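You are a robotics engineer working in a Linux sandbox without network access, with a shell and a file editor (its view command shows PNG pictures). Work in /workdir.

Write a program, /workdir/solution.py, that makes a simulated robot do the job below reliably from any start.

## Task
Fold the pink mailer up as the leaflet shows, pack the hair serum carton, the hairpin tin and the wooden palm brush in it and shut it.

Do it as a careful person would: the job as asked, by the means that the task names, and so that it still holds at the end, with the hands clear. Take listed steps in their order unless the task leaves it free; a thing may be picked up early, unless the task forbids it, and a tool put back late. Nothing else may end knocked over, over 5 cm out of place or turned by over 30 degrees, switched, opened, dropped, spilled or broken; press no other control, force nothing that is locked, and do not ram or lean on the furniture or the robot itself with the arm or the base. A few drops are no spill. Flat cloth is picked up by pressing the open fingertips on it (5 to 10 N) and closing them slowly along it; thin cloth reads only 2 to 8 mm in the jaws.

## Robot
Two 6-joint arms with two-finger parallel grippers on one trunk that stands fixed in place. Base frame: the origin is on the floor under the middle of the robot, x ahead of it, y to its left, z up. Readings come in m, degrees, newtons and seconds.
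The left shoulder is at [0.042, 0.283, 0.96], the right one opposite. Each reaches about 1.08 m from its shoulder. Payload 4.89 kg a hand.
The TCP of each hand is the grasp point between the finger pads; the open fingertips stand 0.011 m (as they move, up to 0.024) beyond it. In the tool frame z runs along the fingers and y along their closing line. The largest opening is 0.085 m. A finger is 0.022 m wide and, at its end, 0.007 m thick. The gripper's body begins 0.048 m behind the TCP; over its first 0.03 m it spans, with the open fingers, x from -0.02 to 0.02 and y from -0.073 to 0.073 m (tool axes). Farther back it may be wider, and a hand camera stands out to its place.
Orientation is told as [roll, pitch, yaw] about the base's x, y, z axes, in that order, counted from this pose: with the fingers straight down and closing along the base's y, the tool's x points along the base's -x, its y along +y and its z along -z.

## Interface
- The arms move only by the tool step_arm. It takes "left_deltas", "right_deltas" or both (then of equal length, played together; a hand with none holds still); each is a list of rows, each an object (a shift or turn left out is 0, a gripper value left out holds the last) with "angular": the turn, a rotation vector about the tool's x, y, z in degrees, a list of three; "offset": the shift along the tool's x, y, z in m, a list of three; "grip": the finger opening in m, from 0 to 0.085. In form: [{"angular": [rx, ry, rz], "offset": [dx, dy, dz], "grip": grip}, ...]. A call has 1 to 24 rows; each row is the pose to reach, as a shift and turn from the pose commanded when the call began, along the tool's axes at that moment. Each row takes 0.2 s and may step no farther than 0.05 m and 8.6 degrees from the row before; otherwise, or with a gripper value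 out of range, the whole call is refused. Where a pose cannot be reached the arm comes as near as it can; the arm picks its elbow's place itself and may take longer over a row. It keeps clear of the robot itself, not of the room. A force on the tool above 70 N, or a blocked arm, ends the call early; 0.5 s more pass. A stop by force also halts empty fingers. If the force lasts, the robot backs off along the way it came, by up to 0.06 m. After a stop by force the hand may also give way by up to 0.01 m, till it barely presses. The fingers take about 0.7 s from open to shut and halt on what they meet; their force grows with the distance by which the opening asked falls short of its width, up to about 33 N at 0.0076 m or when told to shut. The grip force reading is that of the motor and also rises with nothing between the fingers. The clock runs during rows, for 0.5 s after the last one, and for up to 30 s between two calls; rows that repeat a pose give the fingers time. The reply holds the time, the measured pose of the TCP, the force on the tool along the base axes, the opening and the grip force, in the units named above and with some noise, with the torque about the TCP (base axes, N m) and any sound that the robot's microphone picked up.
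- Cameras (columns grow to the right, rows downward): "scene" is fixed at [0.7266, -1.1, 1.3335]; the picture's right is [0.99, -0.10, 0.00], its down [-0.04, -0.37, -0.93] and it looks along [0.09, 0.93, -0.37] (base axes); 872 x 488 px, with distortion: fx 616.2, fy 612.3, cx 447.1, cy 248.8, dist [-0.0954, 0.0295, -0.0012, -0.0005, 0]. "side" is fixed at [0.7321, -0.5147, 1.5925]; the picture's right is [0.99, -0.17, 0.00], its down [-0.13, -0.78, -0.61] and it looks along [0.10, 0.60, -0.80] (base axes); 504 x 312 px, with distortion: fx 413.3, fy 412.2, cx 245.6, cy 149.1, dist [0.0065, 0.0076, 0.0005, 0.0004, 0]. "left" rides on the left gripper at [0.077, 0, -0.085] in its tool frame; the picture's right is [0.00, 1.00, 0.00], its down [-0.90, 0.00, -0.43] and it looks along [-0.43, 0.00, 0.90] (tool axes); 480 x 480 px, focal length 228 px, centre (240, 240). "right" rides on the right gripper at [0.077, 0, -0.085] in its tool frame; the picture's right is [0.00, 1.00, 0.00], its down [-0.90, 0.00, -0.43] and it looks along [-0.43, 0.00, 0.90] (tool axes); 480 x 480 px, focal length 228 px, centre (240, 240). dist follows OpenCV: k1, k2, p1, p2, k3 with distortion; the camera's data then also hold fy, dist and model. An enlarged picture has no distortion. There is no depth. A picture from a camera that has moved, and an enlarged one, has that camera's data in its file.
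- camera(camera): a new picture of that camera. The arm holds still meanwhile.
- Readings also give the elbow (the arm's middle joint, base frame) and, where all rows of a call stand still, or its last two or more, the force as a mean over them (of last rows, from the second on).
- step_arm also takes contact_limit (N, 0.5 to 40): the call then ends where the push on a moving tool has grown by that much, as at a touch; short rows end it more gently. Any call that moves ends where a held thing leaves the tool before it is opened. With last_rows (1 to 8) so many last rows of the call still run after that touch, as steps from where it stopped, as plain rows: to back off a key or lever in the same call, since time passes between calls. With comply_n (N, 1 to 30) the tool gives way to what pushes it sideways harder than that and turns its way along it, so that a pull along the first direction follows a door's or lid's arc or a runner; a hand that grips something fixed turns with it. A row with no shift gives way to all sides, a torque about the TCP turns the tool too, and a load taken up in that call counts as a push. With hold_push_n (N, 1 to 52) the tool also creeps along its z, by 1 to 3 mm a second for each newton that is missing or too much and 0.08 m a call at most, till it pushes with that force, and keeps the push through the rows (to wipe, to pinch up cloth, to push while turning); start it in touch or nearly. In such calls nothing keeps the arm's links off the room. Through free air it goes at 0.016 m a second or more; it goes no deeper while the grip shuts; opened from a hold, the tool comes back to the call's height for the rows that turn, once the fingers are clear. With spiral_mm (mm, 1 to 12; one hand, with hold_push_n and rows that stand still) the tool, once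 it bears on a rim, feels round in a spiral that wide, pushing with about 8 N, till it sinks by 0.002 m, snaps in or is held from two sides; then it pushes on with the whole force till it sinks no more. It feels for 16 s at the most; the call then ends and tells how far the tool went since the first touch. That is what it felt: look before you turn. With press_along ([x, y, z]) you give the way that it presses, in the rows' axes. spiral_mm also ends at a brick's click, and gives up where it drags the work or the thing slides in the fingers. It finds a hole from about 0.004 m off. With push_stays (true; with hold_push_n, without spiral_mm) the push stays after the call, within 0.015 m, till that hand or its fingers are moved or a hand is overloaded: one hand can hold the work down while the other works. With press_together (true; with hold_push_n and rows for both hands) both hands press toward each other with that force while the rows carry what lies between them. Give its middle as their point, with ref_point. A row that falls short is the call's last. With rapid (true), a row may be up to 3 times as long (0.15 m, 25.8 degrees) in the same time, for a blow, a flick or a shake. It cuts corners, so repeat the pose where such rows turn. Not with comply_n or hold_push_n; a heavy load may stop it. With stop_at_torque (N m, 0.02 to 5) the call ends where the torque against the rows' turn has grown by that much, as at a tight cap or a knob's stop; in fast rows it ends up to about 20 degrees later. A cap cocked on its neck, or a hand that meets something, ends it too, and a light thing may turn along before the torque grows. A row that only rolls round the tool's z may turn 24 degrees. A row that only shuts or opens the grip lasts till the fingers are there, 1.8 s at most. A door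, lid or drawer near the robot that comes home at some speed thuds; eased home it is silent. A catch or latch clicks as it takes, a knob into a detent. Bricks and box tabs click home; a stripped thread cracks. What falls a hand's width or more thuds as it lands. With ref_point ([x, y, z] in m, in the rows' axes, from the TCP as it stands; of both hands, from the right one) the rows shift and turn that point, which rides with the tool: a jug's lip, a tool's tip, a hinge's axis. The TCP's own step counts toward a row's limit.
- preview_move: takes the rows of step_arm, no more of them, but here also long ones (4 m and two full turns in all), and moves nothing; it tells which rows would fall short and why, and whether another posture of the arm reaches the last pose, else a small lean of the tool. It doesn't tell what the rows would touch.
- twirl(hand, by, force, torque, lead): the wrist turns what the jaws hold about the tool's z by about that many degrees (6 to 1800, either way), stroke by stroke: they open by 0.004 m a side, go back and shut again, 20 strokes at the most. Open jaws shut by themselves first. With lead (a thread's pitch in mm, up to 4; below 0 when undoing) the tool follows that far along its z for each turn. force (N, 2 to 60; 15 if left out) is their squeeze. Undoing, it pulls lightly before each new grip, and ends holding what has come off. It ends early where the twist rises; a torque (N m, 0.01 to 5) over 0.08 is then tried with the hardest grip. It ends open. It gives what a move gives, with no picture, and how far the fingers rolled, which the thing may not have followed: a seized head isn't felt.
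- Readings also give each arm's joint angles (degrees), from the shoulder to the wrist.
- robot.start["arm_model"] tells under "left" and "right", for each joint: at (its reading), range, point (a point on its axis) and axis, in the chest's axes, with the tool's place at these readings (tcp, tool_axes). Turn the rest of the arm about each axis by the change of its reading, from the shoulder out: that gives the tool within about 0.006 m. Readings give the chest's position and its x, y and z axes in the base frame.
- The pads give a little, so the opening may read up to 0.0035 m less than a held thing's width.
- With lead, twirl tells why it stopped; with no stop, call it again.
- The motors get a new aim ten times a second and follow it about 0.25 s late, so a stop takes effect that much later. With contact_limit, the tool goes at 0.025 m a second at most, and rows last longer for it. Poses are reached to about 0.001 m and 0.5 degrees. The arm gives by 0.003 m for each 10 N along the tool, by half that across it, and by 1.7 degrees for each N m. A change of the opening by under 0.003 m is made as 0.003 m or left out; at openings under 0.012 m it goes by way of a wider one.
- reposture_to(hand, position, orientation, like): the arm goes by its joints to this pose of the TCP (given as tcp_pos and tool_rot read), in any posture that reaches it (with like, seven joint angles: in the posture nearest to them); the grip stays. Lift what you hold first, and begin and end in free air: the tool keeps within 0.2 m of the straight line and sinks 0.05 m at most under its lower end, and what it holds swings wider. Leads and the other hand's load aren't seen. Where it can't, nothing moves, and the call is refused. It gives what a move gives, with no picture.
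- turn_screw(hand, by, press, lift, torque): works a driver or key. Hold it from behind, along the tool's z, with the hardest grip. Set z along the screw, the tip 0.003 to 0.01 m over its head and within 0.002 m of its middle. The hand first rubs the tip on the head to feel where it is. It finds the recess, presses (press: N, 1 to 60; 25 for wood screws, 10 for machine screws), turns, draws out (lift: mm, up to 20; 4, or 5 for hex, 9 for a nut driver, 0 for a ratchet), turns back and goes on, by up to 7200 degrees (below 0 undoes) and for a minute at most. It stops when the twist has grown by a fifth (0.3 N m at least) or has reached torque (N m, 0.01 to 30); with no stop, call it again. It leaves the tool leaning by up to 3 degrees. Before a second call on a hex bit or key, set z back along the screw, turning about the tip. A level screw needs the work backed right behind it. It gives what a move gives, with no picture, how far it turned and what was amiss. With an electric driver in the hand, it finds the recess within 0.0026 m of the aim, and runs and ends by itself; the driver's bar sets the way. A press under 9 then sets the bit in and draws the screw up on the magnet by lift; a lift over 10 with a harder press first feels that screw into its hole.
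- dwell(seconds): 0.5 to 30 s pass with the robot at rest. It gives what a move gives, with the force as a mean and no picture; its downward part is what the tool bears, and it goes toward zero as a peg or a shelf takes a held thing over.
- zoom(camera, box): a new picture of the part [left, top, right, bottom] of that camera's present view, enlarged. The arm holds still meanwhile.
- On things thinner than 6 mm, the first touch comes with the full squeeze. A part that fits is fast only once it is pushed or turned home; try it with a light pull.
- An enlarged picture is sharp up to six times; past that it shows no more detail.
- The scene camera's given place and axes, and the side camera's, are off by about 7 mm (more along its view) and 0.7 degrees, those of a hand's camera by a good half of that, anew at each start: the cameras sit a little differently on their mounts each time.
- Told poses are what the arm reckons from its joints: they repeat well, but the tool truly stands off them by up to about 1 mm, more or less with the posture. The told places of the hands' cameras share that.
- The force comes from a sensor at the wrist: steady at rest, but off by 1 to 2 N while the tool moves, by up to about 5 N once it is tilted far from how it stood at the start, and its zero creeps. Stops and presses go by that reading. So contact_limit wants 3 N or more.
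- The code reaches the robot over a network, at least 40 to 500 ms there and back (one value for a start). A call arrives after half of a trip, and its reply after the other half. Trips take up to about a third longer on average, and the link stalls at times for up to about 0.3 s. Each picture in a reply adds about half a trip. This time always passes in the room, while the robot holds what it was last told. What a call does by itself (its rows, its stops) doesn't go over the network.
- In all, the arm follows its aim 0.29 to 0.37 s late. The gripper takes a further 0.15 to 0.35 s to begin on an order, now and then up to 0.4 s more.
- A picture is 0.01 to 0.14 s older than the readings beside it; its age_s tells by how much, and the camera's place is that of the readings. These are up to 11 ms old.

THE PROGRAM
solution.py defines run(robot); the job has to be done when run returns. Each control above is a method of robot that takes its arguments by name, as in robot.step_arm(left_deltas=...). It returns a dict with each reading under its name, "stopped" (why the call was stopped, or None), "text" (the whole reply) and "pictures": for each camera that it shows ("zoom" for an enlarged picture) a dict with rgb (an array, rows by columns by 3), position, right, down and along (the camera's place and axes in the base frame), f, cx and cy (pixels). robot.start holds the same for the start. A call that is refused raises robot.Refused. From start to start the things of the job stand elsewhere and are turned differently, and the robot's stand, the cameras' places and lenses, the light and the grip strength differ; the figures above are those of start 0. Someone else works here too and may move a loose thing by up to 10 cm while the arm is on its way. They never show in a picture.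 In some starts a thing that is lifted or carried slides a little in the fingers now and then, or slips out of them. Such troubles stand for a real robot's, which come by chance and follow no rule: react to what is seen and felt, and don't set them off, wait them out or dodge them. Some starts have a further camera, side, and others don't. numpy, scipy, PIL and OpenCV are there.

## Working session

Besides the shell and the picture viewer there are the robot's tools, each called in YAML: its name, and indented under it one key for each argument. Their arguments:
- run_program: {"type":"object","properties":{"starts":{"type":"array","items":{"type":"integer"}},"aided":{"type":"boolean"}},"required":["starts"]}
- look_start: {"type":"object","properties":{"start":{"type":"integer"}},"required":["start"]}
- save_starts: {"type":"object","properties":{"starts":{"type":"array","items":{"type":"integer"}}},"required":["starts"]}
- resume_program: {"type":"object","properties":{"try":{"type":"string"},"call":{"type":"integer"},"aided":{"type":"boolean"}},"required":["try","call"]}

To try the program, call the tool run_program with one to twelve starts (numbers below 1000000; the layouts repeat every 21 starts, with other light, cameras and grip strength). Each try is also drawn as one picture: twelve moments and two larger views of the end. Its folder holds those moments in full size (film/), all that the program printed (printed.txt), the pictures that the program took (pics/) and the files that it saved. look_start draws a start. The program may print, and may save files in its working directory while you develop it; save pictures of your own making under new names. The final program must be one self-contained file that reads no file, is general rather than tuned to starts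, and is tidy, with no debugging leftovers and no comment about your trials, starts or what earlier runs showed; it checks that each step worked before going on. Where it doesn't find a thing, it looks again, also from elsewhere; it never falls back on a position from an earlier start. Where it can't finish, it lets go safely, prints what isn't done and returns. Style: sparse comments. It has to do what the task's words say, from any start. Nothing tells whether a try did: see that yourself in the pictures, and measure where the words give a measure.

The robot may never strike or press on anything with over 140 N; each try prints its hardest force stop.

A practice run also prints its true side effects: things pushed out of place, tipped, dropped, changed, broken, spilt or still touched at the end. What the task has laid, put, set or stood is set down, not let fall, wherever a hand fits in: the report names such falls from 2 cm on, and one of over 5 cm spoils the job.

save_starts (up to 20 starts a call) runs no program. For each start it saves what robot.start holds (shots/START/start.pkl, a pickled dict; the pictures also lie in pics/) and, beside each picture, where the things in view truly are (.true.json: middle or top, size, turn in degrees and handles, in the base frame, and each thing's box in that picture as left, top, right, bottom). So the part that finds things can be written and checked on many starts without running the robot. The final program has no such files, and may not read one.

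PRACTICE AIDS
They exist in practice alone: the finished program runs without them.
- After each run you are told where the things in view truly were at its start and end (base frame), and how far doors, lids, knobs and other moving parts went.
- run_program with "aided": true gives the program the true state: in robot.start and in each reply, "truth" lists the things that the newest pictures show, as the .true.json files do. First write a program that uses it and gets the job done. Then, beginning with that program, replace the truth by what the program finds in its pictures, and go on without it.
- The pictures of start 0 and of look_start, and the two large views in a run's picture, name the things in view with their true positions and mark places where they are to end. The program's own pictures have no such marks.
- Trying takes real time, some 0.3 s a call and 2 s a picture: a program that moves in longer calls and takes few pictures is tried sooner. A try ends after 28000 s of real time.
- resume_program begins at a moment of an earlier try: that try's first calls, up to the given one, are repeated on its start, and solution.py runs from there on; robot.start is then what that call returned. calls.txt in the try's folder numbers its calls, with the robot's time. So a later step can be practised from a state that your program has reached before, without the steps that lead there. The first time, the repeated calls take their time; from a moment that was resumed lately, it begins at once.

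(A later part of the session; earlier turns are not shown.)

run_program:
  starts: [32,33,34,35,36,38,39,40,41,42]
  aided: true

```text
start 32: the program ran to its end; ended at 844 s after 377 calls; force stops 0; side effects: none; picture: runs/047_start32/film.png
truly, at the start (base frame, m): pink mailer middle [0.779, 0.146, 0.741], turned -58.0 degrees; hair serum carton middle [0.809, -0.179, 0.757], turned -88.0 degrees; pink mailer inside top [0.782, 0.148, 0.743], turned -58.0 degrees; hairpin tin middle [0.724, -0.188, 0.756], turned -81.0 degrees; wooden palm brush middle [0.893, -0.169, 0.757], turned -78.0 degrees; pink mailer left inner wall middle [0.668, 0.322, 0.741], turned to -0.0 degrees (shut 90.0, open 0.0); pink mailer left wall top middle [0.688, 0.291, 0.741], turned to -0.0 degrees (shut 90.0, open 0.0); pink mailer left outer wall middle [0.708, 0.259, 0.741], turned to -0.0 degrees (shut 90.0, open 0.0); pink mailer left front ear middle [0.644, 0.201, 0.741], turned to -0.0 degrees (shut 90.0, open 0.0); pink mailer left back ear middle [0.787, 0.291, 0.741], turned to 0.0 degrees (shut 90.0, open 0.0); goods board middle [0.809, -0.179, 0.744], turned -84.0 degrees; pink mailer left lid wing middle [0.863, 0.332, 0.741], turned to 0.0 degrees (shut 90.0, open 0.0); pink mailer front wall middle [0.706, 0.101, 0.741], turned to 0.0 degrees (shut 90.0, open 0.0); pink mailer back wall middle [0.852, 0.192, 0.741], turned to -0.0 degrees (shut 90.0, open 0.0); pink mailer lid middle [0.923, 0.237, 0.741], turned to -0.0 degrees (shut 90.0, open 0.0); pink mailer right front ear middle [0.77, 0.002, 0.741], turned to -0.0 degrees (shut 90.0, open 0.0)
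truly, at the end (base frame, m): pink mailer middle [0.7, 0.093, 0.741], turned -90.0 degrees; hair serum carton middle [0.701, 0.093, 0.752], turned -90.0 degrees; pink mailer inside top [0.704, 0.093, 0.743], turned -90.0 degrees; hairpin tin middle [0.699, 0.096, 0.769], turned -90.0 degrees; wooden palm brush middle [0.696, 0.095, 0.786], turned -90.0 degrees; pink mailer left wall top middle [0.7, 0.189, 0.811], turned to 89.9 degrees (shut 90.0, open 0.0); pink mailer left front ear middle [0.671, 0.189, 0.775], turned to 89.4 degrees (shut 90.0, open 0.0); pink mailer left outer wall middle [0.7, 0.192, 0.776], turned to 89.6 degrees (shut 90.0, open 0.0); pink mailer left inner wall middle [0.7, 0.185, 0.777], turned to 89.5 degrees (shut 90.0, open 0.0); pink mailer left lid wing middle [0.703, 0.179, 0.783], turned to 94.0 degrees (shut 90.0, open 0.0); pink mailer left back ear middle [0.729, 0.188, 0.774], turned to 89.5 degrees (shut 90.0, open 0.0); pink mailer right wall top middle [0.699, -0.002, 0.811], turned to 90.0 degrees (shut 90.0, open 0.0); pink mailer right front ear middle [0.67, -0.002, 0.775], turned to 89.4 degrees (shut 90.0, open 0.0); pink mailer right outer wall middle [0.699, -0.005, 0.776], turned to 89.6 degrees (shut 90.0, open 0.0); goods board middle [0.809, -0.179, 0.744], turned -84.0 degrees; pink mailer front wall middle [0.648, 0.094, 0.776], turned to 89.4 degrees (shut 90.0, open 0.0)
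truly, parts that move: pink mailer left inner wall turns from 90 (shut) to 0 (open) degrees: -0 at the start, -0 to 133.7 on the way, 89.5 at the end; pink mailer left wall top turns from 90 (shut) to 0 (open) degrees: -0 at the start, -0 to 94.9 on the way, 89.9 at the end; pink mailer left outer wall turns from 90 (shut) to 0 (open) degrees: -0 at the start, -0.1 to 90.5 on the way, 89.6 at the end; pink mailer left front ear turns from 90 (shut) to 0 (open) degrees: -0 at the start, -49.6 to 161.9 on the way, 89.4 at the end; pink mailer left back ear turns from 90 (shut) to 0 (open) degrees: 0 at the start, -55.1 to 145.7 on the way, 89.5 at the end; pink mailer left lid wing turns from 90 (shut) to 0 (open) degrees: 0 at the start, 0 to 159.1 on the way, 94 at the end; pink mailer front wall turns from 90 (shut) to 0 (open) degrees: 0 at the start, 0 to 152.5 on the way, 89.4 at the end; pink mailer back wall turns from 90 (shut) to 0 (open) degrees: -0 at the start, -0 to 154.1 on the way, 90.8 at the end
The mailer is folded, packed and shut.

start 33: the program ran to its end; ended at 856 s after 369 calls; force stops 0; side effects: none; picture: runs/047_start33/film.png
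truly, at the start (base frame, m): pink mailer middle [0.768, 0.215, 0.741], turned -103.0 degrees; hair serum carton middle [0.837, -0.184, 0.757], turned -91.0 degrees; pink mailer inside top [0.772, 0.214, 0.743], turned -103.0 degrees; hairpin tin middle [0.752, -0.188, 0.756], turned -84.0 degrees; wooden palm brush middle [0.922, -0.18, 0.757], turned -81.0 degrees; pink mailer front wall middle [0.684, 0.233, 0.741], turned to 0.0 degrees (shut 90.0, open 0.0); pink mailer left front ear middle [0.711, 0.348, 0.741], turned to -0.0 degrees (shut 90.0, open 0.0); pink mailer right front ear middle [0.659, 0.118, 0.741], turned to -0.0 degrees (shut 90.0, open 0.0); pink mailer left outer wall middle [0.797, 0.345, 0.741], turned to -0.0 degrees (shut 90.0, open 0.0); pink mailer right outer wall middle [0.739, 0.085, 0.741], turned to -0.0 degrees (shut 90.0, open 0.0); pink mailer left wall top middle [0.805, 0.382, 0.741], turned to -0.0 degrees (shut 90.0, open 0.0); pink mailer right wall top middle [0.73, 0.048, 0.741], turned to -0.0 degrees (shut 90.0, open 0.0); goods board middle [0.837, -0.184, 0.744], turned -87.0 degrees; pink mailer left inner wall middle [0.813, 0.418, 0.741], turned to -0.0 degrees (shut 90.0, open 0.0); pink mailer back wall middle [0.852, 0.196, 0.741], turned to -0.0 degrees (shut 90.0, open 0.0); pink mailer right inner wall middle [0.722, 0.012, 0.741], turned to -0.0 degrees (shut 90.0, open 0.0)
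truly, at the end (base frame, m): pink mailer middle [0.699, 0.099, 0.741], turned -91.0 degrees; hair serum carton middle [0.701, 0.097, 0.752], turned -90.0 degrees; pink mailer inside top [0.703, 0.099, 0.743], turned -91.0 degrees; hairpin tin middle [0.699, 0.102, 0.769], turned -91.0 degrees; wooden palm brush middle [0.698, 0.102, 0.786], turned -93.0 degrees; pink mailer left wall top middle [0.7, 0.194, 0.811], turned to 86.9 degrees (shut 90.0, open 0.0); pink mailer left front ear middle [0.671, 0.194, 0.775], turned to 89.4 degrees (shut 90.0, open 0.0); pink mailer left outer wall middle [0.7, 0.197, 0.776], turned to 89.6 degrees (shut 90.0, open 0.0); pink mailer left inner wall middle [0.7, 0.19, 0.777], turned to 92.5 degrees (shut 90.0, open 0.0); pink mailer left lid wing middle [0.702, 0.184, 0.784], turned to 94.3 degrees (shut 90.0, open 0.0); pink mailer left back ear middle [0.729, 0.193, 0.774], turned to 89.5 degrees (shut 90.0, open 0.0); pink mailer right wall top middle [0.698, 0.003, 0.811], turned to 84.8 degrees (shut 90.0, open 0.0); pink mailer right front ear middle [0.669, 0.004, 0.775], turned to 89.5 degrees (shut 90.0, open 0.0); pink mailer front wall middle [0.648, 0.099, 0.776], turned to 89.4 degrees (shut 90.0, open 0.0); pink mailer tuck flap middle [0.651, 0.099, 0.777], turned to 89.2 degrees (shut 90.0, open 0.0); pink mailer lid middle [0.7, 0.099, 0.809], turned to 90.4 degrees (shut 90.0, open 0.0)
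truly, parts that move: pink mailer front wall turns from 90 (shut) to 0 (open) degrees: 0 at the start, 0 to 151.7 on the way, 89.4 at the end; pink mailer left front ear turns from 90 (shut) to 0 (open) degrees: -0 at the start, -46.6 to 159.4 on the way, 89.4 at the end; pink mailer right front ear turns from 90 (shut) to 0 (open) degrees: -0 at the start, -46.6 to 157.9 on the way, 89.5 at the end; pink mailer left outer wall turns from 90 (shut) to 0 (open) degrees: -0 at the start, -0.1 to 90.4 on the way, 89.6 at the end; pink mailer right outer wall turns from 90 (shut) to 0 (open) degrees: -0 at the start, -0.6 to 90.4 on the way, 89.6 at the end; pink mailer left wall top turns from 90 (shut) to 0 (open) degrees: -0 at the start, -0 to 90.9 on the way, 86.9 at the end; pink mailer right wall top turns from 90 (shut) to 0 (open) degrees: -0 at the start, -0 to 89.3 on the way, 84.8 at the end; pink mailer left inner wall turns from 90 (shut) to 0 (open) degrees: -0 at the start, -0 to 132.3 on the way, 92.5 at the end
The mailer is folded, packed and shut.

start 34: the program ran to its end; ended at 887 s after 414 calls; force stops 0; side effects: gift box on the floor; palm brush on the floor; hair serum on the floor; pin tin on the floor; picture: runs/047_start34/film.png
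truly, at the start (base frame, m): pink mailer middle [0.741, 0.171, 0.741], turned -98.0 degrees; hair serum carton middle [0.817, -0.178, 0.757], turned -101.0 degrees; pink mailer inside top [0.745, 0.17, 0.743], turned -98.0 degrees; hairpin tin middle [0.732, -0.167, 0.756], turned -94.0 degrees; wooden palm brush middle [0.901, -0.189, 0.757], turned -91.0 degrees; pink mailer front wall middle [0.656, 0.182, 0.741], turned to 0.0 degrees (shut 90.0, open 0.0); pink mailer left front ear middle [0.673, 0.299, 0.741], turned to -0.0 degrees (shut 90.0, open 0.0); pink mailer left outer wall middle [0.759, 0.303, 0.741], turned to -0.0 degrees (shut 90.0, open 0.0); pink mailer right front ear middle [0.642, 0.066, 0.741], turned to -0.0 degrees (shut 90.0, open 0.0); pink mailer left wall top middle [0.764, 0.34, 0.741], turned to -0.0 degrees (shut 90.0, open 0.0); pink mailer left inner wall middle [0.769, 0.377, 0.741], turned to -0.0 degrees (shut 90.0, open 0.0); pink mailer right outer wall middle [0.723, 0.039, 0.741], turned to -0.0 degrees (shut 90.0, open 0.0); pink mailer back wall middle [0.827, 0.159, 0.741], turned to -0.0 degrees (shut 90.0, open 0.0); pink mailer left back ear middle [0.841, 0.276, 0.741], turned to 0.0 degrees (shut 90.0, open 0.0); pink mailer right wall top middle [0.718, 0.002, 0.741], turned to -0.0 degrees (shut 90.0, open 0.0); goods board middle [0.817, -0.178, 0.744], turned -97.0 degrees
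truly, at the end (base frame, m): pink mailer middle [0.616, -0.166, 0.05], turned 174.0 degrees; hair serum carton middle [0.406, 0.07, 0.009], turned -112.0 degrees; pink mailer inside top [0.615, -0.168, 0.047], turned 174.0 degrees; hairpin tin middle [0.39, 0.183, 0.008], turned -36.0 degrees; wooden palm brush middle [0.253, 0.249, 0.009], turned 130.0 degrees; goods board middle [0.817, -0.178, 0.744], turned -97.0 degrees
truly, parts that move: pink mailer front wall turns from 90 (shut) to 0 (open) degrees: 0 at the start, 0 to 151.9 on the way, 89.7 at the end; pink mailer left front ear turns from 90 (shut) to 0 (open) degrees: -0 at the start, -47.4 to 157.2 on the way, 89.5 at the end; pink mailer left outer wall turns from 90 (shut) to 0 (open) degrees: -0 at the start, -0.1 to 90.4 on the way, 89.6 at the end; pink mailer right front ear turns from 90 (shut) to 0 (open) degrees: -0 at the start, -47.4 to 159.5 on the way, 89.5 at the end; pink mailer left wall top turns from 90 (shut) to 0 (open) degrees: -0 at the start, -0.5 to 89.8 on the way, 83.8 at the end; pink mailer left inner wall turns from 90 (shut) to 0 (open) degrees: -0 at the start, -0 to 131.3 on the way, 95.6 at the end; pink mailer right outer wall turns from 90 (shut) to 0 (open) degrees: -0 at the start, -0.6 to 90.4 on the way, 89.6 at the end; pink mailer back wall turns from 90 (shut) to 0 (open) degrees: -0 at the start, -0 to 153.5 on the way, 91 at the end
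Setback: the mailer does not look as it should
Setback: the mailer does not look as it should
Setback: the mailer does not look as it should
Setback: the mailer does not look as it should
Setback: the mailer does not look as it should
Gave up (the mailer does not look as it should). Not done: shutting the lid

start 35: the program ran to its end; ended at 894 s after 394 calls; force stops 0; side effects: none; picture: runs/047_start35/film.png
truly, at the start (base frame, m): pink mailer middle [0.734, 0.202, 0.741], turned -98.0 degrees; hair serum carton middle [0.8, -0.171, 0.757], turned -99.0 degrees; pink mailer inside top [0.738, 0.202, 0.743], turned -98.0 degrees; hairpin tin middle [0.715, -0.164, 0.756], turned -92.0 degrees; wooden palm brush middle [0.885, -0.178, 0.757], turned -89.0 degrees; pink mailer left front ear middle [0.666, 0.33, 0.741], turned to -0.0 degrees (shut 90.0, open 0.0); pink mailer front wall middle [0.649, 0.213, 0.741], turned to -0.0 degrees (shut 90.0, open 0.0); pink mailer left outer wall middle [0.752, 0.334, 0.741], turned to -0.0 degrees (shut 90.0, open 0.0); pink mailer left wall top middle [0.757, 0.371, 0.741], turned to -0.0 degrees (shut 90.0, open 0.0); pink mailer left inner wall middle [0.762, 0.408, 0.741], turned to -0.0 degrees (shut 90.0, open 0.0); pink mailer left back ear middle [0.834, 0.308, 0.741], turned to 0.0 degrees (shut 90.0, open 0.0); pink mailer right front ear middle [0.635, 0.097, 0.741], turned to -0.0 degrees (shut 90.0, open 0.0); pink mailer back wall middle [0.82, 0.191, 0.741], turned to -0.0 degrees (shut 90.0, open 0.0); pink mailer right outer wall middle [0.717, 0.07, 0.741], turned to -0.0 degrees (shut 90.0, open 0.0); goods board middle [0.8, -0.171, 0.744], turned -95.0 degrees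; pink mailer right wall top middle [0.712, 0.033, 0.741], turned to -0.0 degrees (shut 90.0, open 0.0)
truly, at the end (base frame, m): pink mailer middle [0.7, 0.101, 0.741], turned -90.0 degrees; hair serum carton middle [0.702, 0.101, 0.752], turned -91.0 degrees; pink mailer inside top [0.704, 0.101, 0.743], turned -90.0 degrees; hairpin tin middle [0.699, 0.103, 0.769], turned -90.0 degrees; wooden palm brush middle [0.696, 0.102, 0.786], turned -90.0 degrees; pink mailer left wall top middle [0.7, 0.196, 0.811], turned to 89.2 degrees (shut 90.0, open 0.0); pink mailer left front ear middle [0.671, 0.196, 0.775], turned to 89.4 degrees (shut 90.0, open 0.0); pink mailer left outer wall middle [0.701, 0.199, 0.776], turned to 89.6 degrees (shut 90.0, open 0.0); pink mailer left inner wall middle [0.7, 0.192, 0.777], turned to 90.2 degrees (shut 90.0, open 0.0); pink mailer left lid wing middle [0.702, 0.186, 0.784], turned to 94.8 degrees (shut 90.0, open 0.0); pink mailer left back ear middle [0.729, 0.196, 0.774], turned to 89.5 degrees (shut 90.0, open 0.0); pink mailer right wall top middle [0.7, 0.005, 0.811], turned to 90.2 degrees (shut 90.0, open 0.0); pink mailer right front ear middle [0.671, 0.006, 0.775], turned to 89.4 degrees (shut 90.0, open 0.0); goods board middle [0.8, -0.171, 0.744], turned -95.0 degrees; pink mailer front wall middle [0.648, 0.101, 0.776], turned to 89.3 degrees (shut 90.0, open 0.0); pink mailer tuck flap middle [0.651, 0.101, 0.777], turned to 89.3 degrees (shut 90.0, open 0.0)
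truly, parts that move: pink mailer left front ear turns from 90 (shut) to 0 (open) degrees: -0 at the start, -48.3 to 159.8 on the way, 89.4 at the end; pink mailer front wall turns from 90 (shut) to 0 (open) degrees: -0 at the start, -0 to 152.2 on the way, 89.3 at the end; pink mailer left outer wall turns from 90 (shut) to 0 (open) degrees: -0 at the start, -0.5 to 90.4 on the way, 89.6 at the end; pink mailer left wall top turns from 90 (shut) to 0 (open) degrees: -0 at the start, -0.3 to 93.3 on the way, 89.2 at the end; pink mailer left inner wall turns from 90 (shut) to 0 (open) degrees: -0 at the start, -0 to 133.3 on the way, 90.2 at the end; pink mailer left back ear turns from 90 (shut) to 0 (open) degrees: 0 at the start, -53.2 to 150.8 on the way, 89.5 at the end; pink mailer right front ear turns from 90 (shut) to 0 (open) degrees: -0 at the start, -48.3 to 155.6 on the way, 89.4 at the end; pink mailer back wall turns from 90 (shut) to 0 (open) degrees: -0 at the start, -0 to 153.6 on the way, 91 at the end
The mailer is folded, packed and shut.

start 36: the program ran to its end; ended at 833 s after 392 calls; force stops 0; side effects: none; picture: runs/047_start36/film.png
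truly, at the start (base frame, m): pink mailer middle [0.793, 0.183, 0.741], turned -72.0 degrees; hair serum carton middle [0.801, -0.173, 0.757], turned -108.0 degrees; pink mailer inside top [0.797, 0.184, 0.743], turned -72.0 degrees; hairpin tin middle [0.718, -0.153, 0.756], turned -101.0 degrees; wooden palm brush middle [0.883, -0.193, 0.757], turned -98.0 degrees; goods board middle [0.801, -0.173, 0.744], turned -104.0 degrees; pink mailer left front ear middle [0.677, 0.269, 0.741], turned to -0.0 degrees (shut 90.0, open 0.0); pink mailer front wall middle [0.711, 0.157, 0.741], turned to 0.0 degrees (shut 90.0, open 0.0); hair towel middle [0.989, -0.393, 0.758], its own corners [[0.944, -0.27, 0.744], [1.063, -0.308, 0.743], [1.13, -0.418, 0.743], [0.932, -0.479, 0.743]], 34% lying open; pink mailer left outer wall middle [0.752, 0.31, 0.741], turned to -0.0 degrees (shut 90.0, open 0.0); pink mailer left wall top middle [0.741, 0.346, 0.741], turned to -0.0 degrees (shut 90.0, open 0.0); pink mailer left inner wall middle [0.73, 0.381, 0.741], turned to -0.0 degrees (shut 90.0, open 0.0); pink mailer right front ear middle [0.748, 0.045, 0.741], turned to -0.0 degrees (shut 90.0, open 0.0); pink mailer left back ear middle [0.838, 0.321, 0.741], turned to 0.0 degrees (shut 90.0, open 0.0); pink mailer right inner wall middle [0.856, -0.015, 0.741], turned to -0.0 degrees (shut 90.0, open 0.0)
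truly, at the end (base frame, m): pink mailer middle [0.699, 0.099, 0.741], turned -90.0 degrees; hair serum carton middle [0.7, 0.098, 0.752], turned -90.0 degrees; pink mailer inside top [0.703, 0.099, 0.743], turned -90.0 degrees; hairpin tin middle [0.699, 0.101, 0.769], turned -90.0 degrees; wooden palm brush middle [0.697, 0.1, 0.786], turned -90.0 degrees; pink mailer left wall top middle [0.7, 0.194, 0.811], turned to 87.1 degrees (shut 90.0, open 0.0); pink mailer left front ear middle [0.671, 0.194, 0.775], turned to 89.4 degrees (shut 90.0, open 0.0); pink mailer left outer wall middle [0.7, 0.197, 0.776], turned to 89.6 degrees (shut 90.0, open 0.0); pink mailer left inner wall middle [0.7, 0.19, 0.777], turned to 92.3 degrees (shut 90.0, open 0.0); pink mailer left lid wing middle [0.702, 0.183, 0.784], turned to 96.0 degrees (shut 90.0, open 0.0); pink mailer left back ear middle [0.728, 0.194, 0.774], turned to 89.5 degrees (shut 90.0, open 0.0); pink mailer right wall top middle [0.699, 0.003, 0.811], turned to 89.1 degrees (shut 90.0, open 0.0); pink mailer right front ear middle [0.67, 0.004, 0.775], turned to 89.4 degrees (shut 90.0, open 0.0); goods board middle [0.801, -0.173, 0.744], turned -104.0 degrees; pink mailer front wall middle [0.648, 0.099, 0.776], turned to 89.3 degrees (shut 90.0, open 0.0); pink mailer tuck flap middle [0.651, 0.099, 0.777], turned to 89.3 degrees (shut 90.0, open 0.0)
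truly, parts that move: pink mailer left front ear turns from 90 (shut) to 0 (open) degrees: -0 at the start, -51.2 to 158.7 on the way, 89.4 at the end; pink mailer front wall turns from 90 (shut) to 0 (open) degrees: 0 at the start, 0 to 153 on the way, 89.3 at the end; pink mailer left outer wall turns from 90 (shut) to 0 (open) degrees: -0 at the start, -0.1 to 90.4 on the way, 89.6 at the end; pink mailer left wall top turns from 90 (shut) to 0 (open) degrees: -0 at the start, -0.3 to 91.6 on the way, 87.1 at the end; pink mailer left inner wall turns from 90 (shut) to 0 (open) degrees: -0 at the start, -0 to 134.3 on the way, 92.3 at the end; pink mailer right front ear turns from 90 (shut) to 0 (open) degrees: -0 at the start, -51.2 to 159.1 on the way, 89.4 at the end; pink mailer left back ear turns from 90 (shut) to 0 (open) degrees: 0 at the start, -54.2 to 148.6 on the way, 89.5 at the end; pink mailer right inner wall turns from 90 (shut) to 0 (open) degrees: -0 at the start, -0 to 133.9 on the way, 90.3 at the end
The mailer is folded, packed and shut.

start 38: the program ran to its end; ended at 971 s after 372 calls; force stops 0; side effects: none; picture: runs/047_start38/film.png
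truly, at the start (base frame, m): pink mailer middle [0.739, 0.134, 0.741], turned -67.0 degrees; hair serum carton middle [0.781, -0.174, 0.757], turned -86.0 degrees; pink mailer inside top [0.743, 0.136, 0.743], turned -67.0 degrees; hairpin tin middle [0.697, -0.186, 0.756], turned -79.0 degrees; wooden palm brush middle [0.865, -0.162, 0.757], turned -76.0 degrees; pink mailer left outer wall middle [0.688, 0.257, 0.741], turned to -0.0 degrees (shut 90.0, open 0.0); pink mailer left wall top middle [0.673, 0.291, 0.741], turned to -0.0 degrees (shut 90.0, open 0.0); pink mailer left inner wall middle [0.659, 0.325, 0.741], turned to -0.0 degrees (shut 90.0, open 0.0); pink mailer left back ear middle [0.772, 0.275, 0.741], turned to 0.0 degrees (shut 90.0, open 0.0); pink mailer left front ear middle [0.616, 0.21, 0.741], turned to -0.0 degrees (shut 90.0, open 0.0); pink mailer left lid wing middle [0.852, 0.303, 0.741], turned to 0.0 degrees (shut 90.0, open 0.0); pink mailer back wall middle [0.819, 0.167, 0.741], turned to -0.0 degrees (shut 90.0, open 0.0); pink mailer front wall middle [0.66, 0.101, 0.741], turned to -0.0 degrees (shut 90.0, open 0.0); goods board middle [0.781, -0.174, 0.744], turned -82.0 degrees; pink mailer lid middle [0.897, 0.2, 0.741], turned to -0.0 degrees (shut 90.0, open 0.0); pink mailer right back ear middle [0.863, 0.058, 0.741], turned to 0.0 degrees (shut 90.0, open 0.0)
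truly, at the end (base frame, m): pink mailer middle [0.699, 0.1, 0.741], turned -90.0 degrees; hair serum carton middle [0.701, 0.099, 0.752], turned -90.0 degrees; pink mailer inside top [0.703, 0.1, 0.743], turned -90.0 degrees; hairpin tin middle [0.698, 0.1, 0.769], turned -90.0 degrees; wooden palm brush middle [0.695, 0.1, 0.786], turned -90.0 degrees; pink mailer left wall top middle [0.699, 0.195, 0.811], turned to 84.9 degrees (shut 90.0, open 0.0); pink mailer left front ear middle [0.67, 0.195, 0.775], turned to 89.4 degrees (shut 90.0, open 0.0); pink mailer left outer wall middle [0.699, 0.199, 0.776], turned to 89.6 degrees (shut 90.0, open 0.0); pink mailer left inner wall middle [0.699, 0.192, 0.777], turned to 94.5 degrees (shut 90.0, open 0.0); pink mailer left lid wing middle [0.7, 0.184, 0.784], turned to 96.9 degrees (shut 90.0, open 0.0); pink mailer left back ear middle [0.727, 0.195, 0.774], turned to 89.5 degrees (shut 90.0, open 0.0); goods board middle [0.781, -0.174, 0.744], turned -82.0 degrees; pink mailer right wall top middle [0.7, 0.005, 0.81], turned to 90.5 degrees (shut 90.0, open 0.0); pink mailer right front ear middle [0.67, 0.005, 0.775], turned to 89.4 degrees (shut 90.0, open 0.0); pink mailer front wall middle [0.647, 0.1, 0.776], turned to 89.3 degrees (shut 90.0, open 0.0); pink mailer tuck flap middle [0.65, 0.1, 0.777], turned to 89.5 degrees (shut 90.0, open 0.0)
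truly, parts that move: pink mailer left outer wall turns from 90 (shut) to 0 (open) degrees: -0 at the start, -0 to 90.4 on the way, 89.6 at the end; pink mailer left wall top turns from 90 (shut) to 0 (open) degrees: -0 at the start, -0.1 to 89 on the way, 84.9 at the end; pink mailer left inner wall turns from 90 (shut) to 0 (open) degrees: -0 at the start, -0.1 to 133 on the way, 94.5 at the end; pink mailer left back ear turns from 90 (shut) to 0 (open) degrees: 0 at the start, -53.5 to 153.1 on the way, 89.5 at the end; pink mailer left front ear turns from 90 (shut) to 0 (open) degrees: -0 at the start, -51.3 to 156 on the way, 89.4 at the end; pink mailer left lid wing turns from 90 (shut) to 0 (open) degrees: 0 at the start, 0 to 163 on the way, 96.9 at the end; pink mailer back wall turns from 90 (shut) to 0 (open) degrees: -0 at the start, -0 to 153.7 on the way, 91 at the end; pink mailer front wall turns from 90 (shut) to 0 (open) degrees: -0 at the start, -0 to 153 on the way, 89.3 at the end
The mailer is folded, packed and shut.

start 39: the program ran to its end; ended at 807 s after 375 calls; force stops 0; side effects: none; picture: runs/047_start39/film.png
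truly, at the start (base frame, m): pink mailer middle [0.739, 0.191, 0.741], turned -100.0 degrees; hair serum carton middle [0.812, -0.169, 0.757], turned -94.0 degrees; pink mailer inside top [0.743, 0.19, 0.743], turned -100.0 degrees; hairpin tin middle [0.727, -0.169, 0.756], turned -87.0 degrees; wooden palm brush middle [0.897, -0.168, 0.757], turned -84.0 degrees; pink mailer left front ear middle [0.676, 0.321, 0.741], turned to -0.0 degrees (shut 90.0, open 0.0); pink mailer left outer wall middle [0.761, 0.322, 0.741], turned to -0.0 degrees (shut 90.0, open 0.0); pink mailer left wall top middle [0.768, 0.359, 0.741], turned to -0.0 degrees (shut 90.0, open 0.0); pink mailer front wall middle [0.654, 0.205, 0.741], turned to -0.0 degrees (shut 90.0, open 0.0); pink mailer left inner wall middle [0.774, 0.395, 0.741], turned to -0.0 degrees (shut 90.0, open 0.0); pink mailer left back ear middle [0.842, 0.292, 0.741], turned to 0.0 degrees (shut 90.0, open 0.0); pink mailer back wall middle [0.824, 0.176, 0.741], turned to -0.0 degrees (shut 90.0, open 0.0); pink mailer right front ear middle [0.635, 0.089, 0.741], turned to -0.0 degrees (shut 90.0, open 0.0); pink mailer left lid wing middle [0.925, 0.272, 0.741], turned to 0.0 degrees (shut 90.0, open 0.0); goods board middle [0.812, -0.169, 0.744], turned -90.0 degrees; pink mailer right outer wall middle [0.716, 0.06, 0.741], turned to -0.0 degrees (shut 90.0, open 0.0)
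truly, at the end (base frame, m): pink mailer middle [0.699, 0.1, 0.741], turned -90.0 degrees; hair serum carton middle [0.701, 0.099, 0.752], turned -90.0 degrees; pink mailer inside top [0.703, 0.1, 0.743], turned -90.0 degrees; hairpin tin middle [0.699, 0.102, 0.769], turned -90.0 degrees; wooden palm brush middle [0.697, 0.101, 0.786], turned -90.0 degrees; pink mailer left wall top middle [0.699, 0.195, 0.811], turned to 88.3 degrees (shut 90.0, open 0.0); pink mailer left front ear middle [0.67, 0.195, 0.775], turned to 89.4 degrees (shut 90.0, open 0.0); pink mailer left outer wall middle [0.699, 0.199, 0.776], turned to 89.6 degrees (shut 90.0, open 0.0); pink mailer left inner wall middle [0.699, 0.191, 0.777], turned to 91.1 degrees (shut 90.0, open 0.0); pink mailer left lid wing middle [0.701, 0.185, 0.783], turned to 94.8 degrees (shut 90.0, open 0.0); pink mailer left back ear middle [0.727, 0.195, 0.774], turned to 89.5 degrees (shut 90.0, open 0.0); pink mailer right wall top middle [0.699, 0.005, 0.81], turned to 90.6 degrees (shut 90.0, open 0.0); pink mailer right front ear middle [0.67, 0.005, 0.775], turned to 89.4 degrees (shut 90.0, open 0.0); pink mailer front wall middle [0.647, 0.1, 0.776], turned to 89.3 degrees (shut 90.0, open 0.0); pink mailer tuck flap middle [0.65, 0.1, 0.775], turned to 88.4 degrees (shut 90.0, open 0.0); pink mailer lid middle [0.699, 0.1, 0.808], turned to 91.2 degrees (shut 90.0, open 0.0)
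truly, parts that move: pink mailer left front ear turns from 90 (shut) to 0 (open) degrees: -0 at the start, -51.8 to 158.7 on the way, 89.4 at the end; pink mailer left outer wall turns from 90 (shut) to 0 (open) degrees: -0 at the start, -0.1 to 90.4 on the way, 89.6 at the end; pink mailer left wall top turns from 90 (shut) to 0 (open) degrees: -0 at the start, -0 to 92.7 on the way, 88.3 at the end; pink mailer front wall turns from 90 (shut) to 0 (open) degrees: -0 at the start, -0 to 153.2 on the way, 89.3 at the end; pink mailer left inner wall turns from 90 (shut) to 0 (open) degrees: -0 at the start, -0 to 133.9 on the way, 91.1 at the end; pink mailer left back ear turns from 90 (shut) to 0 (open) degrees: 0 at the start, -55.8 to 150.4 on the way, 89.5 at the end; pink mailer back wall turns from 90 (shut) to 0 (open) degrees: -0 at the start, -0 to 154.3 on the way, 91.1 at the end; pink mailer right front ear turns from 90 (shut) to 0 (open) degrees: -0 at the start, -51.8 to 158.2 on the way, 89.4 at the end
The mailer is folded, packed and shut.

start 40: the program ran to its end; ended at 1061 s after 470 calls; force stops 0; side effects: none; picture: runs/047_start40/film.png
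truly, at the start (base frame, m): pink mailer middle [0.757, 0.189, 0.741], turned -93.0 degrees; hair serum carton middle [0.81, -0.157, 0.757], turned -100.0 degrees; pink mailer inside top [0.761, 0.189, 0.743], turned -93.0 degrees; hairpin tin middle [0.726, -0.148, 0.756], turned -93.0 degrees; wooden palm brush middle [0.895, -0.165, 0.757], turned -90.0 degrees; pink mailer front wall middle [0.671, 0.193, 0.741], turned to 0.0 degrees (shut 90.0, open 0.0); pink mailer left front ear middle [0.678, 0.311, 0.741], turned to -0.0 degrees (shut 90.0, open 0.0); pink mailer right front ear middle [0.666, 0.076, 0.741], turned to -0.0 degrees (shut 90.0, open 0.0); goods board middle [0.81, -0.157, 0.744], turned -96.0 degrees; pink mailer left outer wall middle [0.764, 0.322, 0.741], turned to -0.0 degrees (shut 90.0, open 0.0); pink mailer left wall top middle [0.766, 0.359, 0.741], turned to -0.0 degrees (shut 90.0, open 0.0); pink mailer right outer wall middle [0.75, 0.056, 0.741], turned to -0.0 degrees (shut 90.0, open 0.0); pink mailer right inner wall middle [0.746, -0.019, 0.741], turned to -0.0 degrees (shut 90.0, open 0.0); pink mailer left inner wall middle [0.768, 0.396, 0.741], turned to -0.0 degrees (shut 90.0, open 0.0); pink mailer right wall top middle [0.748, 0.018, 0.741], turned to -0.0 degrees (shut 90.0, open 0.0); pink mailer back wall middle [0.843, 0.184, 0.741], turned to -0.0 degrees (shut 90.0, open 0.0)
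truly, at the end (base frame, m): pink mailer middle [0.706, 0.095, 0.741], turned -83.0 degrees; hair serum carton middle [0.708, 0.093, 0.752], turned -82.0 degrees; pink mailer inside top [0.71, 0.095, 0.743], turned -83.0 degrees; hairpin tin middle [0.707, 0.095, 0.769], turned -82.0 degrees; wooden palm brush middle [0.705, 0.094, 0.786], turned -84.0 degrees; pink mailer left wall top middle [0.695, 0.189, 0.811], turned to 88.0 degrees (shut 90.0, open 0.0); pink mailer left lid wing middle [0.692, 0.179, 0.818], turned to 94.5 degrees (shut 90.0, open 0.0); pink mailer left front ear middle [0.667, 0.186, 0.774], turned to 89.5 degrees (shut 90.0, open 0.0); pink mailer left outer wall middle [0.695, 0.193, 0.776], turned to 89.6 degrees (shut 90.0, open 0.0); pink mailer left inner wall middle [0.695, 0.186, 0.777], turned to 91.4 degrees (shut 90.0, open 0.0); pink mailer tuck flap middle [0.646, 0.088, 0.859], turned to 52.2 degrees (shut 90.0, open 0.0); pink mailer left back ear middle [0.723, 0.193, 0.774], turned to 89.5 degrees (shut 90.0, open 0.0); pink mailer right wall top middle [0.718, 0.0, 0.811], turned to 88.5 degrees (shut 90.0, open 0.0); pink mailer right lid wing middle [0.712, 0.011, 0.818], turned to 96.9 degrees (shut 90.0, open 0.0); pink mailer lid middle [0.716, 0.096, 0.839], turned to 53.6 degrees (shut 90.0, open 0.0); pink mailer right front ear middle [0.69, -0.003, 0.774], turned to 89.5 degrees (shut 90.0, open 0.0)
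truly, parts that move: pink mailer front wall turns from 90 (shut) to 0 (open) degrees: 0 at the start, 0 to 150.1 on the way, 91 at the end; pink mailer left front ear turns from 90 (shut) to 0 (open) degrees: -0 at the start, -40.3 to 162.4 on the way, 89.5 at the end; pink mailer right front ear turns from 90 (shut) to 0 (open) degrees: -0 at the start, -40.3 to 158.5 on the way, 89.5 at the end; pink mailer left outer wall turns from 90 (shut) to 0 (open) degrees: -0 at the start, -0.1 to 90.4 on the way, 89.6 at the end; pink mailer left wall top turns from 90 (shut) to 0 (open) degrees: -0 at the start, -0.3 to 92.1 on the way, 88 at the end; pink mailer right outer wall turns from 90 (shut) to 0 (open) degrees: -0 at the start, -0.6 to 90.5 on the way, 89.6 at the end; pink mailer right inner wall turns from 90 (shut) to 0 (open) degrees: -0 at the start, -0 to 134.6 on the way, 90.6 at the end; pink mailer left inner wall turns from 90 (shut) to 0 (open) degrees: -0 at the start, -0 to 132.4 on the way, 91.4 at the end
Setback: the lid fold stands at 56 degrees
Setback: the lid fold stands at 56 degrees
Setback: the lid fold stands at 56 degrees
Setback: the left hand landed on the mailer
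Setback: the left hand landed on the mailer
Gave up (the left hand landed on the mailer). Not done: shutting the lid

start 41: the program ran to its end; ended at 1088 s after 430 calls; force stops 0; side effects: none; picture: runs/047_start41/film.png
truly, at the start (base frame, m): pink mailer middle [0.759, 0.14, 0.741], turned -98.0 degrees; hair serum carton middle [0.827, -0.168, 0.757], turned -80.0 degrees; pink mailer inside top [0.763, 0.14, 0.743], turned -98.0 degrees; hairpin tin middle [0.744, -0.188, 0.756], turned -73.0 degrees; wooden palm brush middle [0.91, -0.148, 0.757], turned -70.0 degrees; pink mailer left front ear middle [0.691, 0.269, 0.741], turned to -0.0 degrees (shut 90.0, open 0.0); pink mailer front wall middle [0.674, 0.152, 0.741], turned to 0.0 degrees (shut 90.0, open 0.0); pink mailer left outer wall middle [0.777, 0.272, 0.741], turned to -0.0 degrees (shut 90.0, open 0.0); pink mailer left wall top middle [0.782, 0.31, 0.741], turned to -0.0 degrees (shut 90.0, open 0.0); goods board middle [0.827, -0.168, 0.744], turned -76.0 degrees; pink mailer left inner wall middle [0.787, 0.346, 0.741], turned to -0.0 degrees (shut 90.0, open 0.0); pink mailer right front ear middle [0.659, 0.036, 0.741], turned to -0.0 degrees (shut 90.0, open 0.0); pink mailer left back ear middle [0.859, 0.245, 0.741], turned to 0.0 degrees (shut 90.0, open 0.0); hair towel middle [0.989, -0.393, 0.758], its own corners [[0.944, -0.27, 0.744], [1.063, -0.308, 0.743], [1.13, -0.418, 0.743], [0.932, -0.479, 0.743]], 34% lying open; pink mailer back wall middle [0.844, 0.129, 0.741], turned to -0.0 degrees (shut 90.0, open 0.0); pink mailer right outer wall middle [0.741, 0.009, 0.741], turned to -0.0 degrees (shut 90.0, open 0.0)
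truly, at the end (base frame, m): pink mailer middle [0.7, 0.097, 0.741], turned -90.0 degrees; hair serum carton middle [0.7, 0.094, 0.752], turned -91.0 degrees; pink mailer inside top [0.704, 0.097, 0.743], turned -90.0 degrees; hairpin tin middle [0.698, 0.096, 0.769], turned -91.0 degrees; wooden palm brush middle [0.696, 0.096, 0.786], turned -92.0 degrees; pink mailer left wall top middle [0.7, 0.192, 0.811], turned to 83.6 degrees (shut 90.0, open 0.0); pink mailer left front ear middle [0.67, 0.192, 0.775], turned to 89.5 degrees (shut 90.0, open 0.0); pink mailer left outer wall middle [0.7, 0.195, 0.776], turned to 89.6 degrees (shut 90.0, open 0.0); pink mailer left inner wall middle [0.7, 0.188, 0.778], turned to 95.8 degrees (shut 90.0, open 0.0); pink mailer left lid wing middle [0.701, 0.181, 0.784], turned to 96.8 degrees (shut 90.0, open 0.0); pink mailer left back ear middle [0.728, 0.192, 0.774], turned to 89.5 degrees (shut 90.0, open 0.0); pink mailer right wall top middle [0.7, 0.002, 0.811], turned to 87.5 degrees (shut 90.0, open 0.0); pink mailer right front ear middle [0.67, 0.002, 0.775], turned to 89.4 degrees (shut 90.0, open 0.0); pink mailer front wall middle [0.648, 0.097, 0.776], turned to 89.3 degrees (shut 90.0, open 0.0); pink mailer tuck flap middle [0.651, 0.097, 0.776], turned to 88.9 degrees (shut 90.0, open 0.0); pink mailer lid middle [0.7, 0.097, 0.809], turned to 90.8 degrees (shut 90.0, open 0.0)
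truly, parts that move: pink mailer left front ear turns from 90 (shut) to 0 (open) degrees: -0 at the start, -47.5 to 161.9 on the way, 89.5 at the end; pink mailer front wall turns from 90 (shut) to 0 (open) degrees: 0 at the start, 0 to 152 on the way, 89.3 at the end; pink mailer left outer wall turns from 90 (shut) to 0 (open) degrees: -0 at the start, -0.1 to 90.4 on the way, 89.6 at the end; pink mailer left wall top turns from 90 (shut) to 0 (open) degrees: -0 at the start, -0 to 89.8 on the way, 83.6 at the end; pink mailer left inner wall turns from 90 (shut) to 0 (open) degrees: -0 at the start, -0 to 132.4 on the way, 95.8 at the end; pink mailer right front ear turns from 90 (shut) to 0 (open) degrees: -0 at the start, -47.5 to 156 on the way, 89.4 at the end; pink mailer left back ear turns from 90 (shut) to 0 (open) degrees: 0 at the start, -51.7 to 149.3 on the way, 89.5 at the end; pink mailer back wall turns from 90 (shut) to 0 (open) degrees: -0 at the start, -0 to 153.1 on the way, 91 at the end
Setback: a finger landed on something beside the tin
Setback: the right wing fold stands at 1 degrees
The mailer is folded, packed and shut.

start 42: the program ran to its end; ended at 951 s after 372 calls; force stops 0; side effects: none; picture: runs/047_start42/film.png
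truly, at the start (base frame, m): pink mailer middle [0.761, 0.191, 0.741], turned -102.0 degrees; hair serum carton middle [0.81, -0.163, 0.757], turned -104.0 degrees; pink mailer inside top [0.765, 0.19, 0.743], turned -102.0 degrees; hairpin tin middle [0.726, -0.148, 0.756], turned -97.0 degrees; wooden palm brush middle [0.894, -0.178, 0.757], turned -94.0 degrees; pink mailer left front ear middle [0.703, 0.324, 0.741], turned to -0.0 degrees (shut 90.0, open 0.0); pink mailer left wall top middle [0.796, 0.358, 0.741], turned to -0.0 degrees (shut 90.0, open 0.0); pink mailer left outer wall middle [0.788, 0.321, 0.741], turned to -0.0 degrees (shut 90.0, open 0.0); pink mailer left inner wall middle [0.804, 0.395, 0.741], turned to -0.0 degrees (shut 90.0, open 0.0); pink mailer front wall middle [0.677, 0.209, 0.741], turned to 0.0 degrees (shut 90.0, open 0.0); pink mailer left back ear middle [0.868, 0.289, 0.741], turned to 0.0 degrees (shut 90.0, open 0.0); pink mailer back wall middle [0.846, 0.174, 0.741], turned to -0.0 degrees (shut 90.0, open 0.0); pink mailer left lid wing middle [0.95, 0.266, 0.741], turned to 0.0 degrees (shut 90.0, open 0.0); pink mailer right front ear middle [0.654, 0.093, 0.741], turned to -0.0 degrees (shut 90.0, open 0.0); pink mailer lid middle [0.928, 0.156, 0.741], turned to -0.0 degrees (shut 90.0, open 0.0); pink mailer right outer wall middle [0.734, 0.061, 0.741], turned to -0.0 degrees (shut 90.0, open 0.0)
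truly, at the end (base frame, m): pink mailer middle [0.702, 0.098, 0.741], turned -90.0 degrees; hair serum carton middle [0.703, 0.096, 0.752], turned -90.0 degrees; pink mailer inside top [0.706, 0.098, 0.743], turned -90.0 degrees; hairpin tin middle [0.702, 0.098, 0.769], turned -90.0 degrees; wooden palm brush middle [0.7, 0.099, 0.786], turned -90.0 degrees; pink mailer left wall top middle [0.702, 0.193, 0.811], turned to 89.6 degrees (shut 90.0, open 0.0); pink mailer left front ear middle [0.673, 0.193, 0.775], turned to 89.4 degrees (shut 90.0, open 0.0); pink mailer left outer wall middle [0.702, 0.197, 0.776], turned to 89.6 degrees (shut 90.0, open 0.0); pink mailer left inner wall middle [0.702, 0.19, 0.777], turned to 89.8 degrees (shut 90.0, open 0.0); pink mailer left lid wing middle [0.703, 0.182, 0.784], turned to 96.3 degrees (shut 90.0, open 0.0); pink mailer left back ear middle [0.73, 0.193, 0.774], turned to 89.5 degrees (shut 90.0, open 0.0); pink mailer right wall top middle [0.701, 0.003, 0.811], turned to 85.1 degrees (shut 90.0, open 0.0); pink mailer right front ear middle [0.672, 0.003, 0.775], turned to 89.5 degrees (shut 90.0, open 0.0); pink mailer front wall middle [0.65, 0.098, 0.776], turned to 89.3 degrees (shut 90.0, open 0.0); pink mailer tuck flap middle [0.653, 0.098, 0.777], turned to 89.3 degrees (shut 90.0, open 0.0); pink mailer lid middle [0.702, 0.098, 0.809], turned to 90.3 degrees (shut 90.0, open 0.0)
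truly, parts that move: pink mailer left front ear turns from 90 (shut) to 0 (open) degrees: -0 at the start, -44.5 to 160.9 on the way, 89.4 at the end; pink mailer left wall top turns from 90 (shut) to 0 (open) degrees: -0 at the start, -0.1 to 93.9 on the way, 89.6 at the end; pink mailer left outer wall turns from 90 (shut) to 0 (open) degrees: -0 at the start, -0.1 to 90.4 on the way, 89.6 at the end; pink mailer left inner wall turns from 90 (shut) to 0 (open) degrees: -0 at the start, -0.1 to 134.1 on the way, 89.8 at the end; pink mailer front wall turns from 90 (shut) to 0 (open) degrees: 0 at the start, 0 to 151.1 on the way, 89.3 at the end; pink mailer left back ear turns from 90 (shut) to 0 (open) degrees: 0 at the start, -50 to 148.1 on the way, 89.5 at the end; pink mailer back wall turns from 90 (shut) to 0 (open) degrees: -0 at the start, -0 to 152.7 on the way, 91 at the end; pink mailer left lid wing turns from 90 (shut) to 0 (open) degrees: 0 at the start, 0 to 162.1 on the way, 96.3 at the end
The mailer is folded, packed and shut.
```

```bash
cd /workdir; dev/brief.sh 10 | grep -v "look r.*ag=0.[89].*tu=5" | grep -v -E "^== (11|12|13)|^$" | cut -c1-170
```

```text
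##### /workdir/runs/047_start39
   click F=[1 0 6] w=10.0;   click F=[-1 -1 17] w=10.0;
== 7 pack carton call 216 t=462
  [222] look r (0.711,0.121,7) ag=0.88/2 d=(2.6,1.1,0.2) li=-36/-37
  [323] look r (0.691,0.112,-8) ag=0.91/2 d=(2.6,0.6,0.4) li=-40/-40 lw=94/95
>>> The mailer is folded, packed and shut.
##### /workdir/runs/047_start32
   click F=[0 0 5] w=9.9;   click F=[2 0 5] w=10.8;
== 7 pack carton call 218 t=489
  [224] look r (0.713,0.122,7) ag=0.87/2 d=(0.6,3.3,-0.2) li=-35/-36
  [376] look r (0.700,0.096,-1) ag=0.89/3 d=(-0.4,2.9,-0.6) li=89/91 tu=90/88 lw=94 rw=98/97
>>> The mailer is folded, packed and shut.
##### /workdir/runs/047_start36
   click F=[1 0 6] w=9.5;
== 6 fold_side left call 182 t=390
  [186] look l (0.705,0.209,1) ag=0.86/2 d=(1.0,-2.5,0.5) li=-38/-37 lfe=89/87 lbe=93/81
   click F=[-2 -1 16] w=10.1;
== 9 pack brush call 285 t=578
  [293] brush (0.883,-0.187,-12) sh=0.69 d=(0,6,-4) z=[0.748, 0.766] tilt=0
>>> The mailer is folded, packed and shut.
##### /workdir/runs/047_start34
   click F=[-3 -4 33] w=9.9;   click F=[-2  0 30] w=9.7;
   [360] shut:1105 r F=[ 0  3 -2] w=38.4 z=133.9  heard: thud, thud, thud
  [377] look r (0.701,0.100,-0) ag=0.00/5 d=(85.2,266.4,-84.4) li=90 tu=90 lw=95 rw=96
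>>> Setback: the mailer does not look as it should
  [386] look l (0.701,0.100,-0) ag=0.00/4 d=(85.2,266.4,-84.4) li=90 tu=90 lw=95 rw=96
>>> Setback: the mailer does not look as it should
  [395] look l (0.701,0.100,-0) ag=0.00/4 d=(85.2,266.4,-84.4) li=90 tu=90 lw=95 rw=96
>>> Setback: the mailer does not look as it should
  [404] look l (0.701,0.100,-0) ag=0.00/4 d=(85.2,266.4,-84.4) li=90 tu=90 lw=95 rw=96
>>> Setback: the mailer does not look as it should
  [413] look l (0.701,0.100,-0) ag=0.00/4 d=(85.2,266.4,-84.4) li=90 tu=90 lw=95 rw=96
>>> Setback: the mailer does not look as it should
>>> Gave up (the mailer does not look as it should). Not done: shutting the lid
##### /workdir/runs/047_start33
   click F=[-1 -2 18] w=9.6;   click F=[-2 -1 15] w=9.6;
>>> The mailer is folded, packed and shut.
##### /workdir/runs/047_start35
   click F=[-1  0  4] w=9.9;   click F=[-3  0 20] w=9.6;
>>> The mailer is folded, packed and shut.
##### /workdir/runs/047_start42
   click F=[-1 -2 16] w=9.9;   click F=[-3  0 15] w=9.6;
>>> The mailer is folded, packed and shut.
##### /workdir/runs/047_start38
   click F=[ 0 -1  5] w=10.0;
== 6 fold_side left call 178 t=465
  [182] look l (0.708,0.208,1) ag=0.76/2 d=(1.5,-1.6,-0.2) li=-38/-36 lfe=89/88 lbe=88/85
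   click F=[-3  2 18] w=9.6;
>>> The mailer is folded, packed and shut.
##### /workdir/runs/047_start40
   click F=[ 2 -2 21] w=10.4;   click F=[0 1 5] w=9.9;
>>> Setback: the lid fold stands at 56 degrees
>>> Setback: the lid fold stands at 56 degrees
>>> Setback: the lid fold stands at 56 degrees
  (prev)  [448] look l (0.709,0.089,5) ag=0.87/2 d=(-1.2,-1.8,0.1) li=56/54 tu=51/53 lw=91/94 rw=99/97
>>> Setback: the left hand landed on the mailer
  (prev)  [461] look l (0.708,0.091,6) ag=0.84/2 d=(-1.0,-1.5,-0.5) li=56/54 tu=50/52 lw=91/94 rw=99/97
>>> Setback: the left hand landed on the mailer
>>> Gave up (the left hand landed on the mailer). Not done: shutting the lid
##### /workdir/runs/047_start41
== 5 fold_side right call 135 t=352
  [155] look r (0.708,0.209,0) ag=0.88/2 d=(1.1,-0.0,0.4) fr=94/93 ba=92/92 li=-35/-35 lfe=90/90 lbe=94/90 rfe=89/87 rbe=72/85
   click F=[2 0 3] w=9.6;   click F=[ 0  0 22] w=9.6;
== 8 pack tin call 259 t=635
>>> Setback: a finger landed on something beside the tin
>>> Setback: the right wing fold stands at 1 degrees
>>> The mailer is folded, packed and shut.
```

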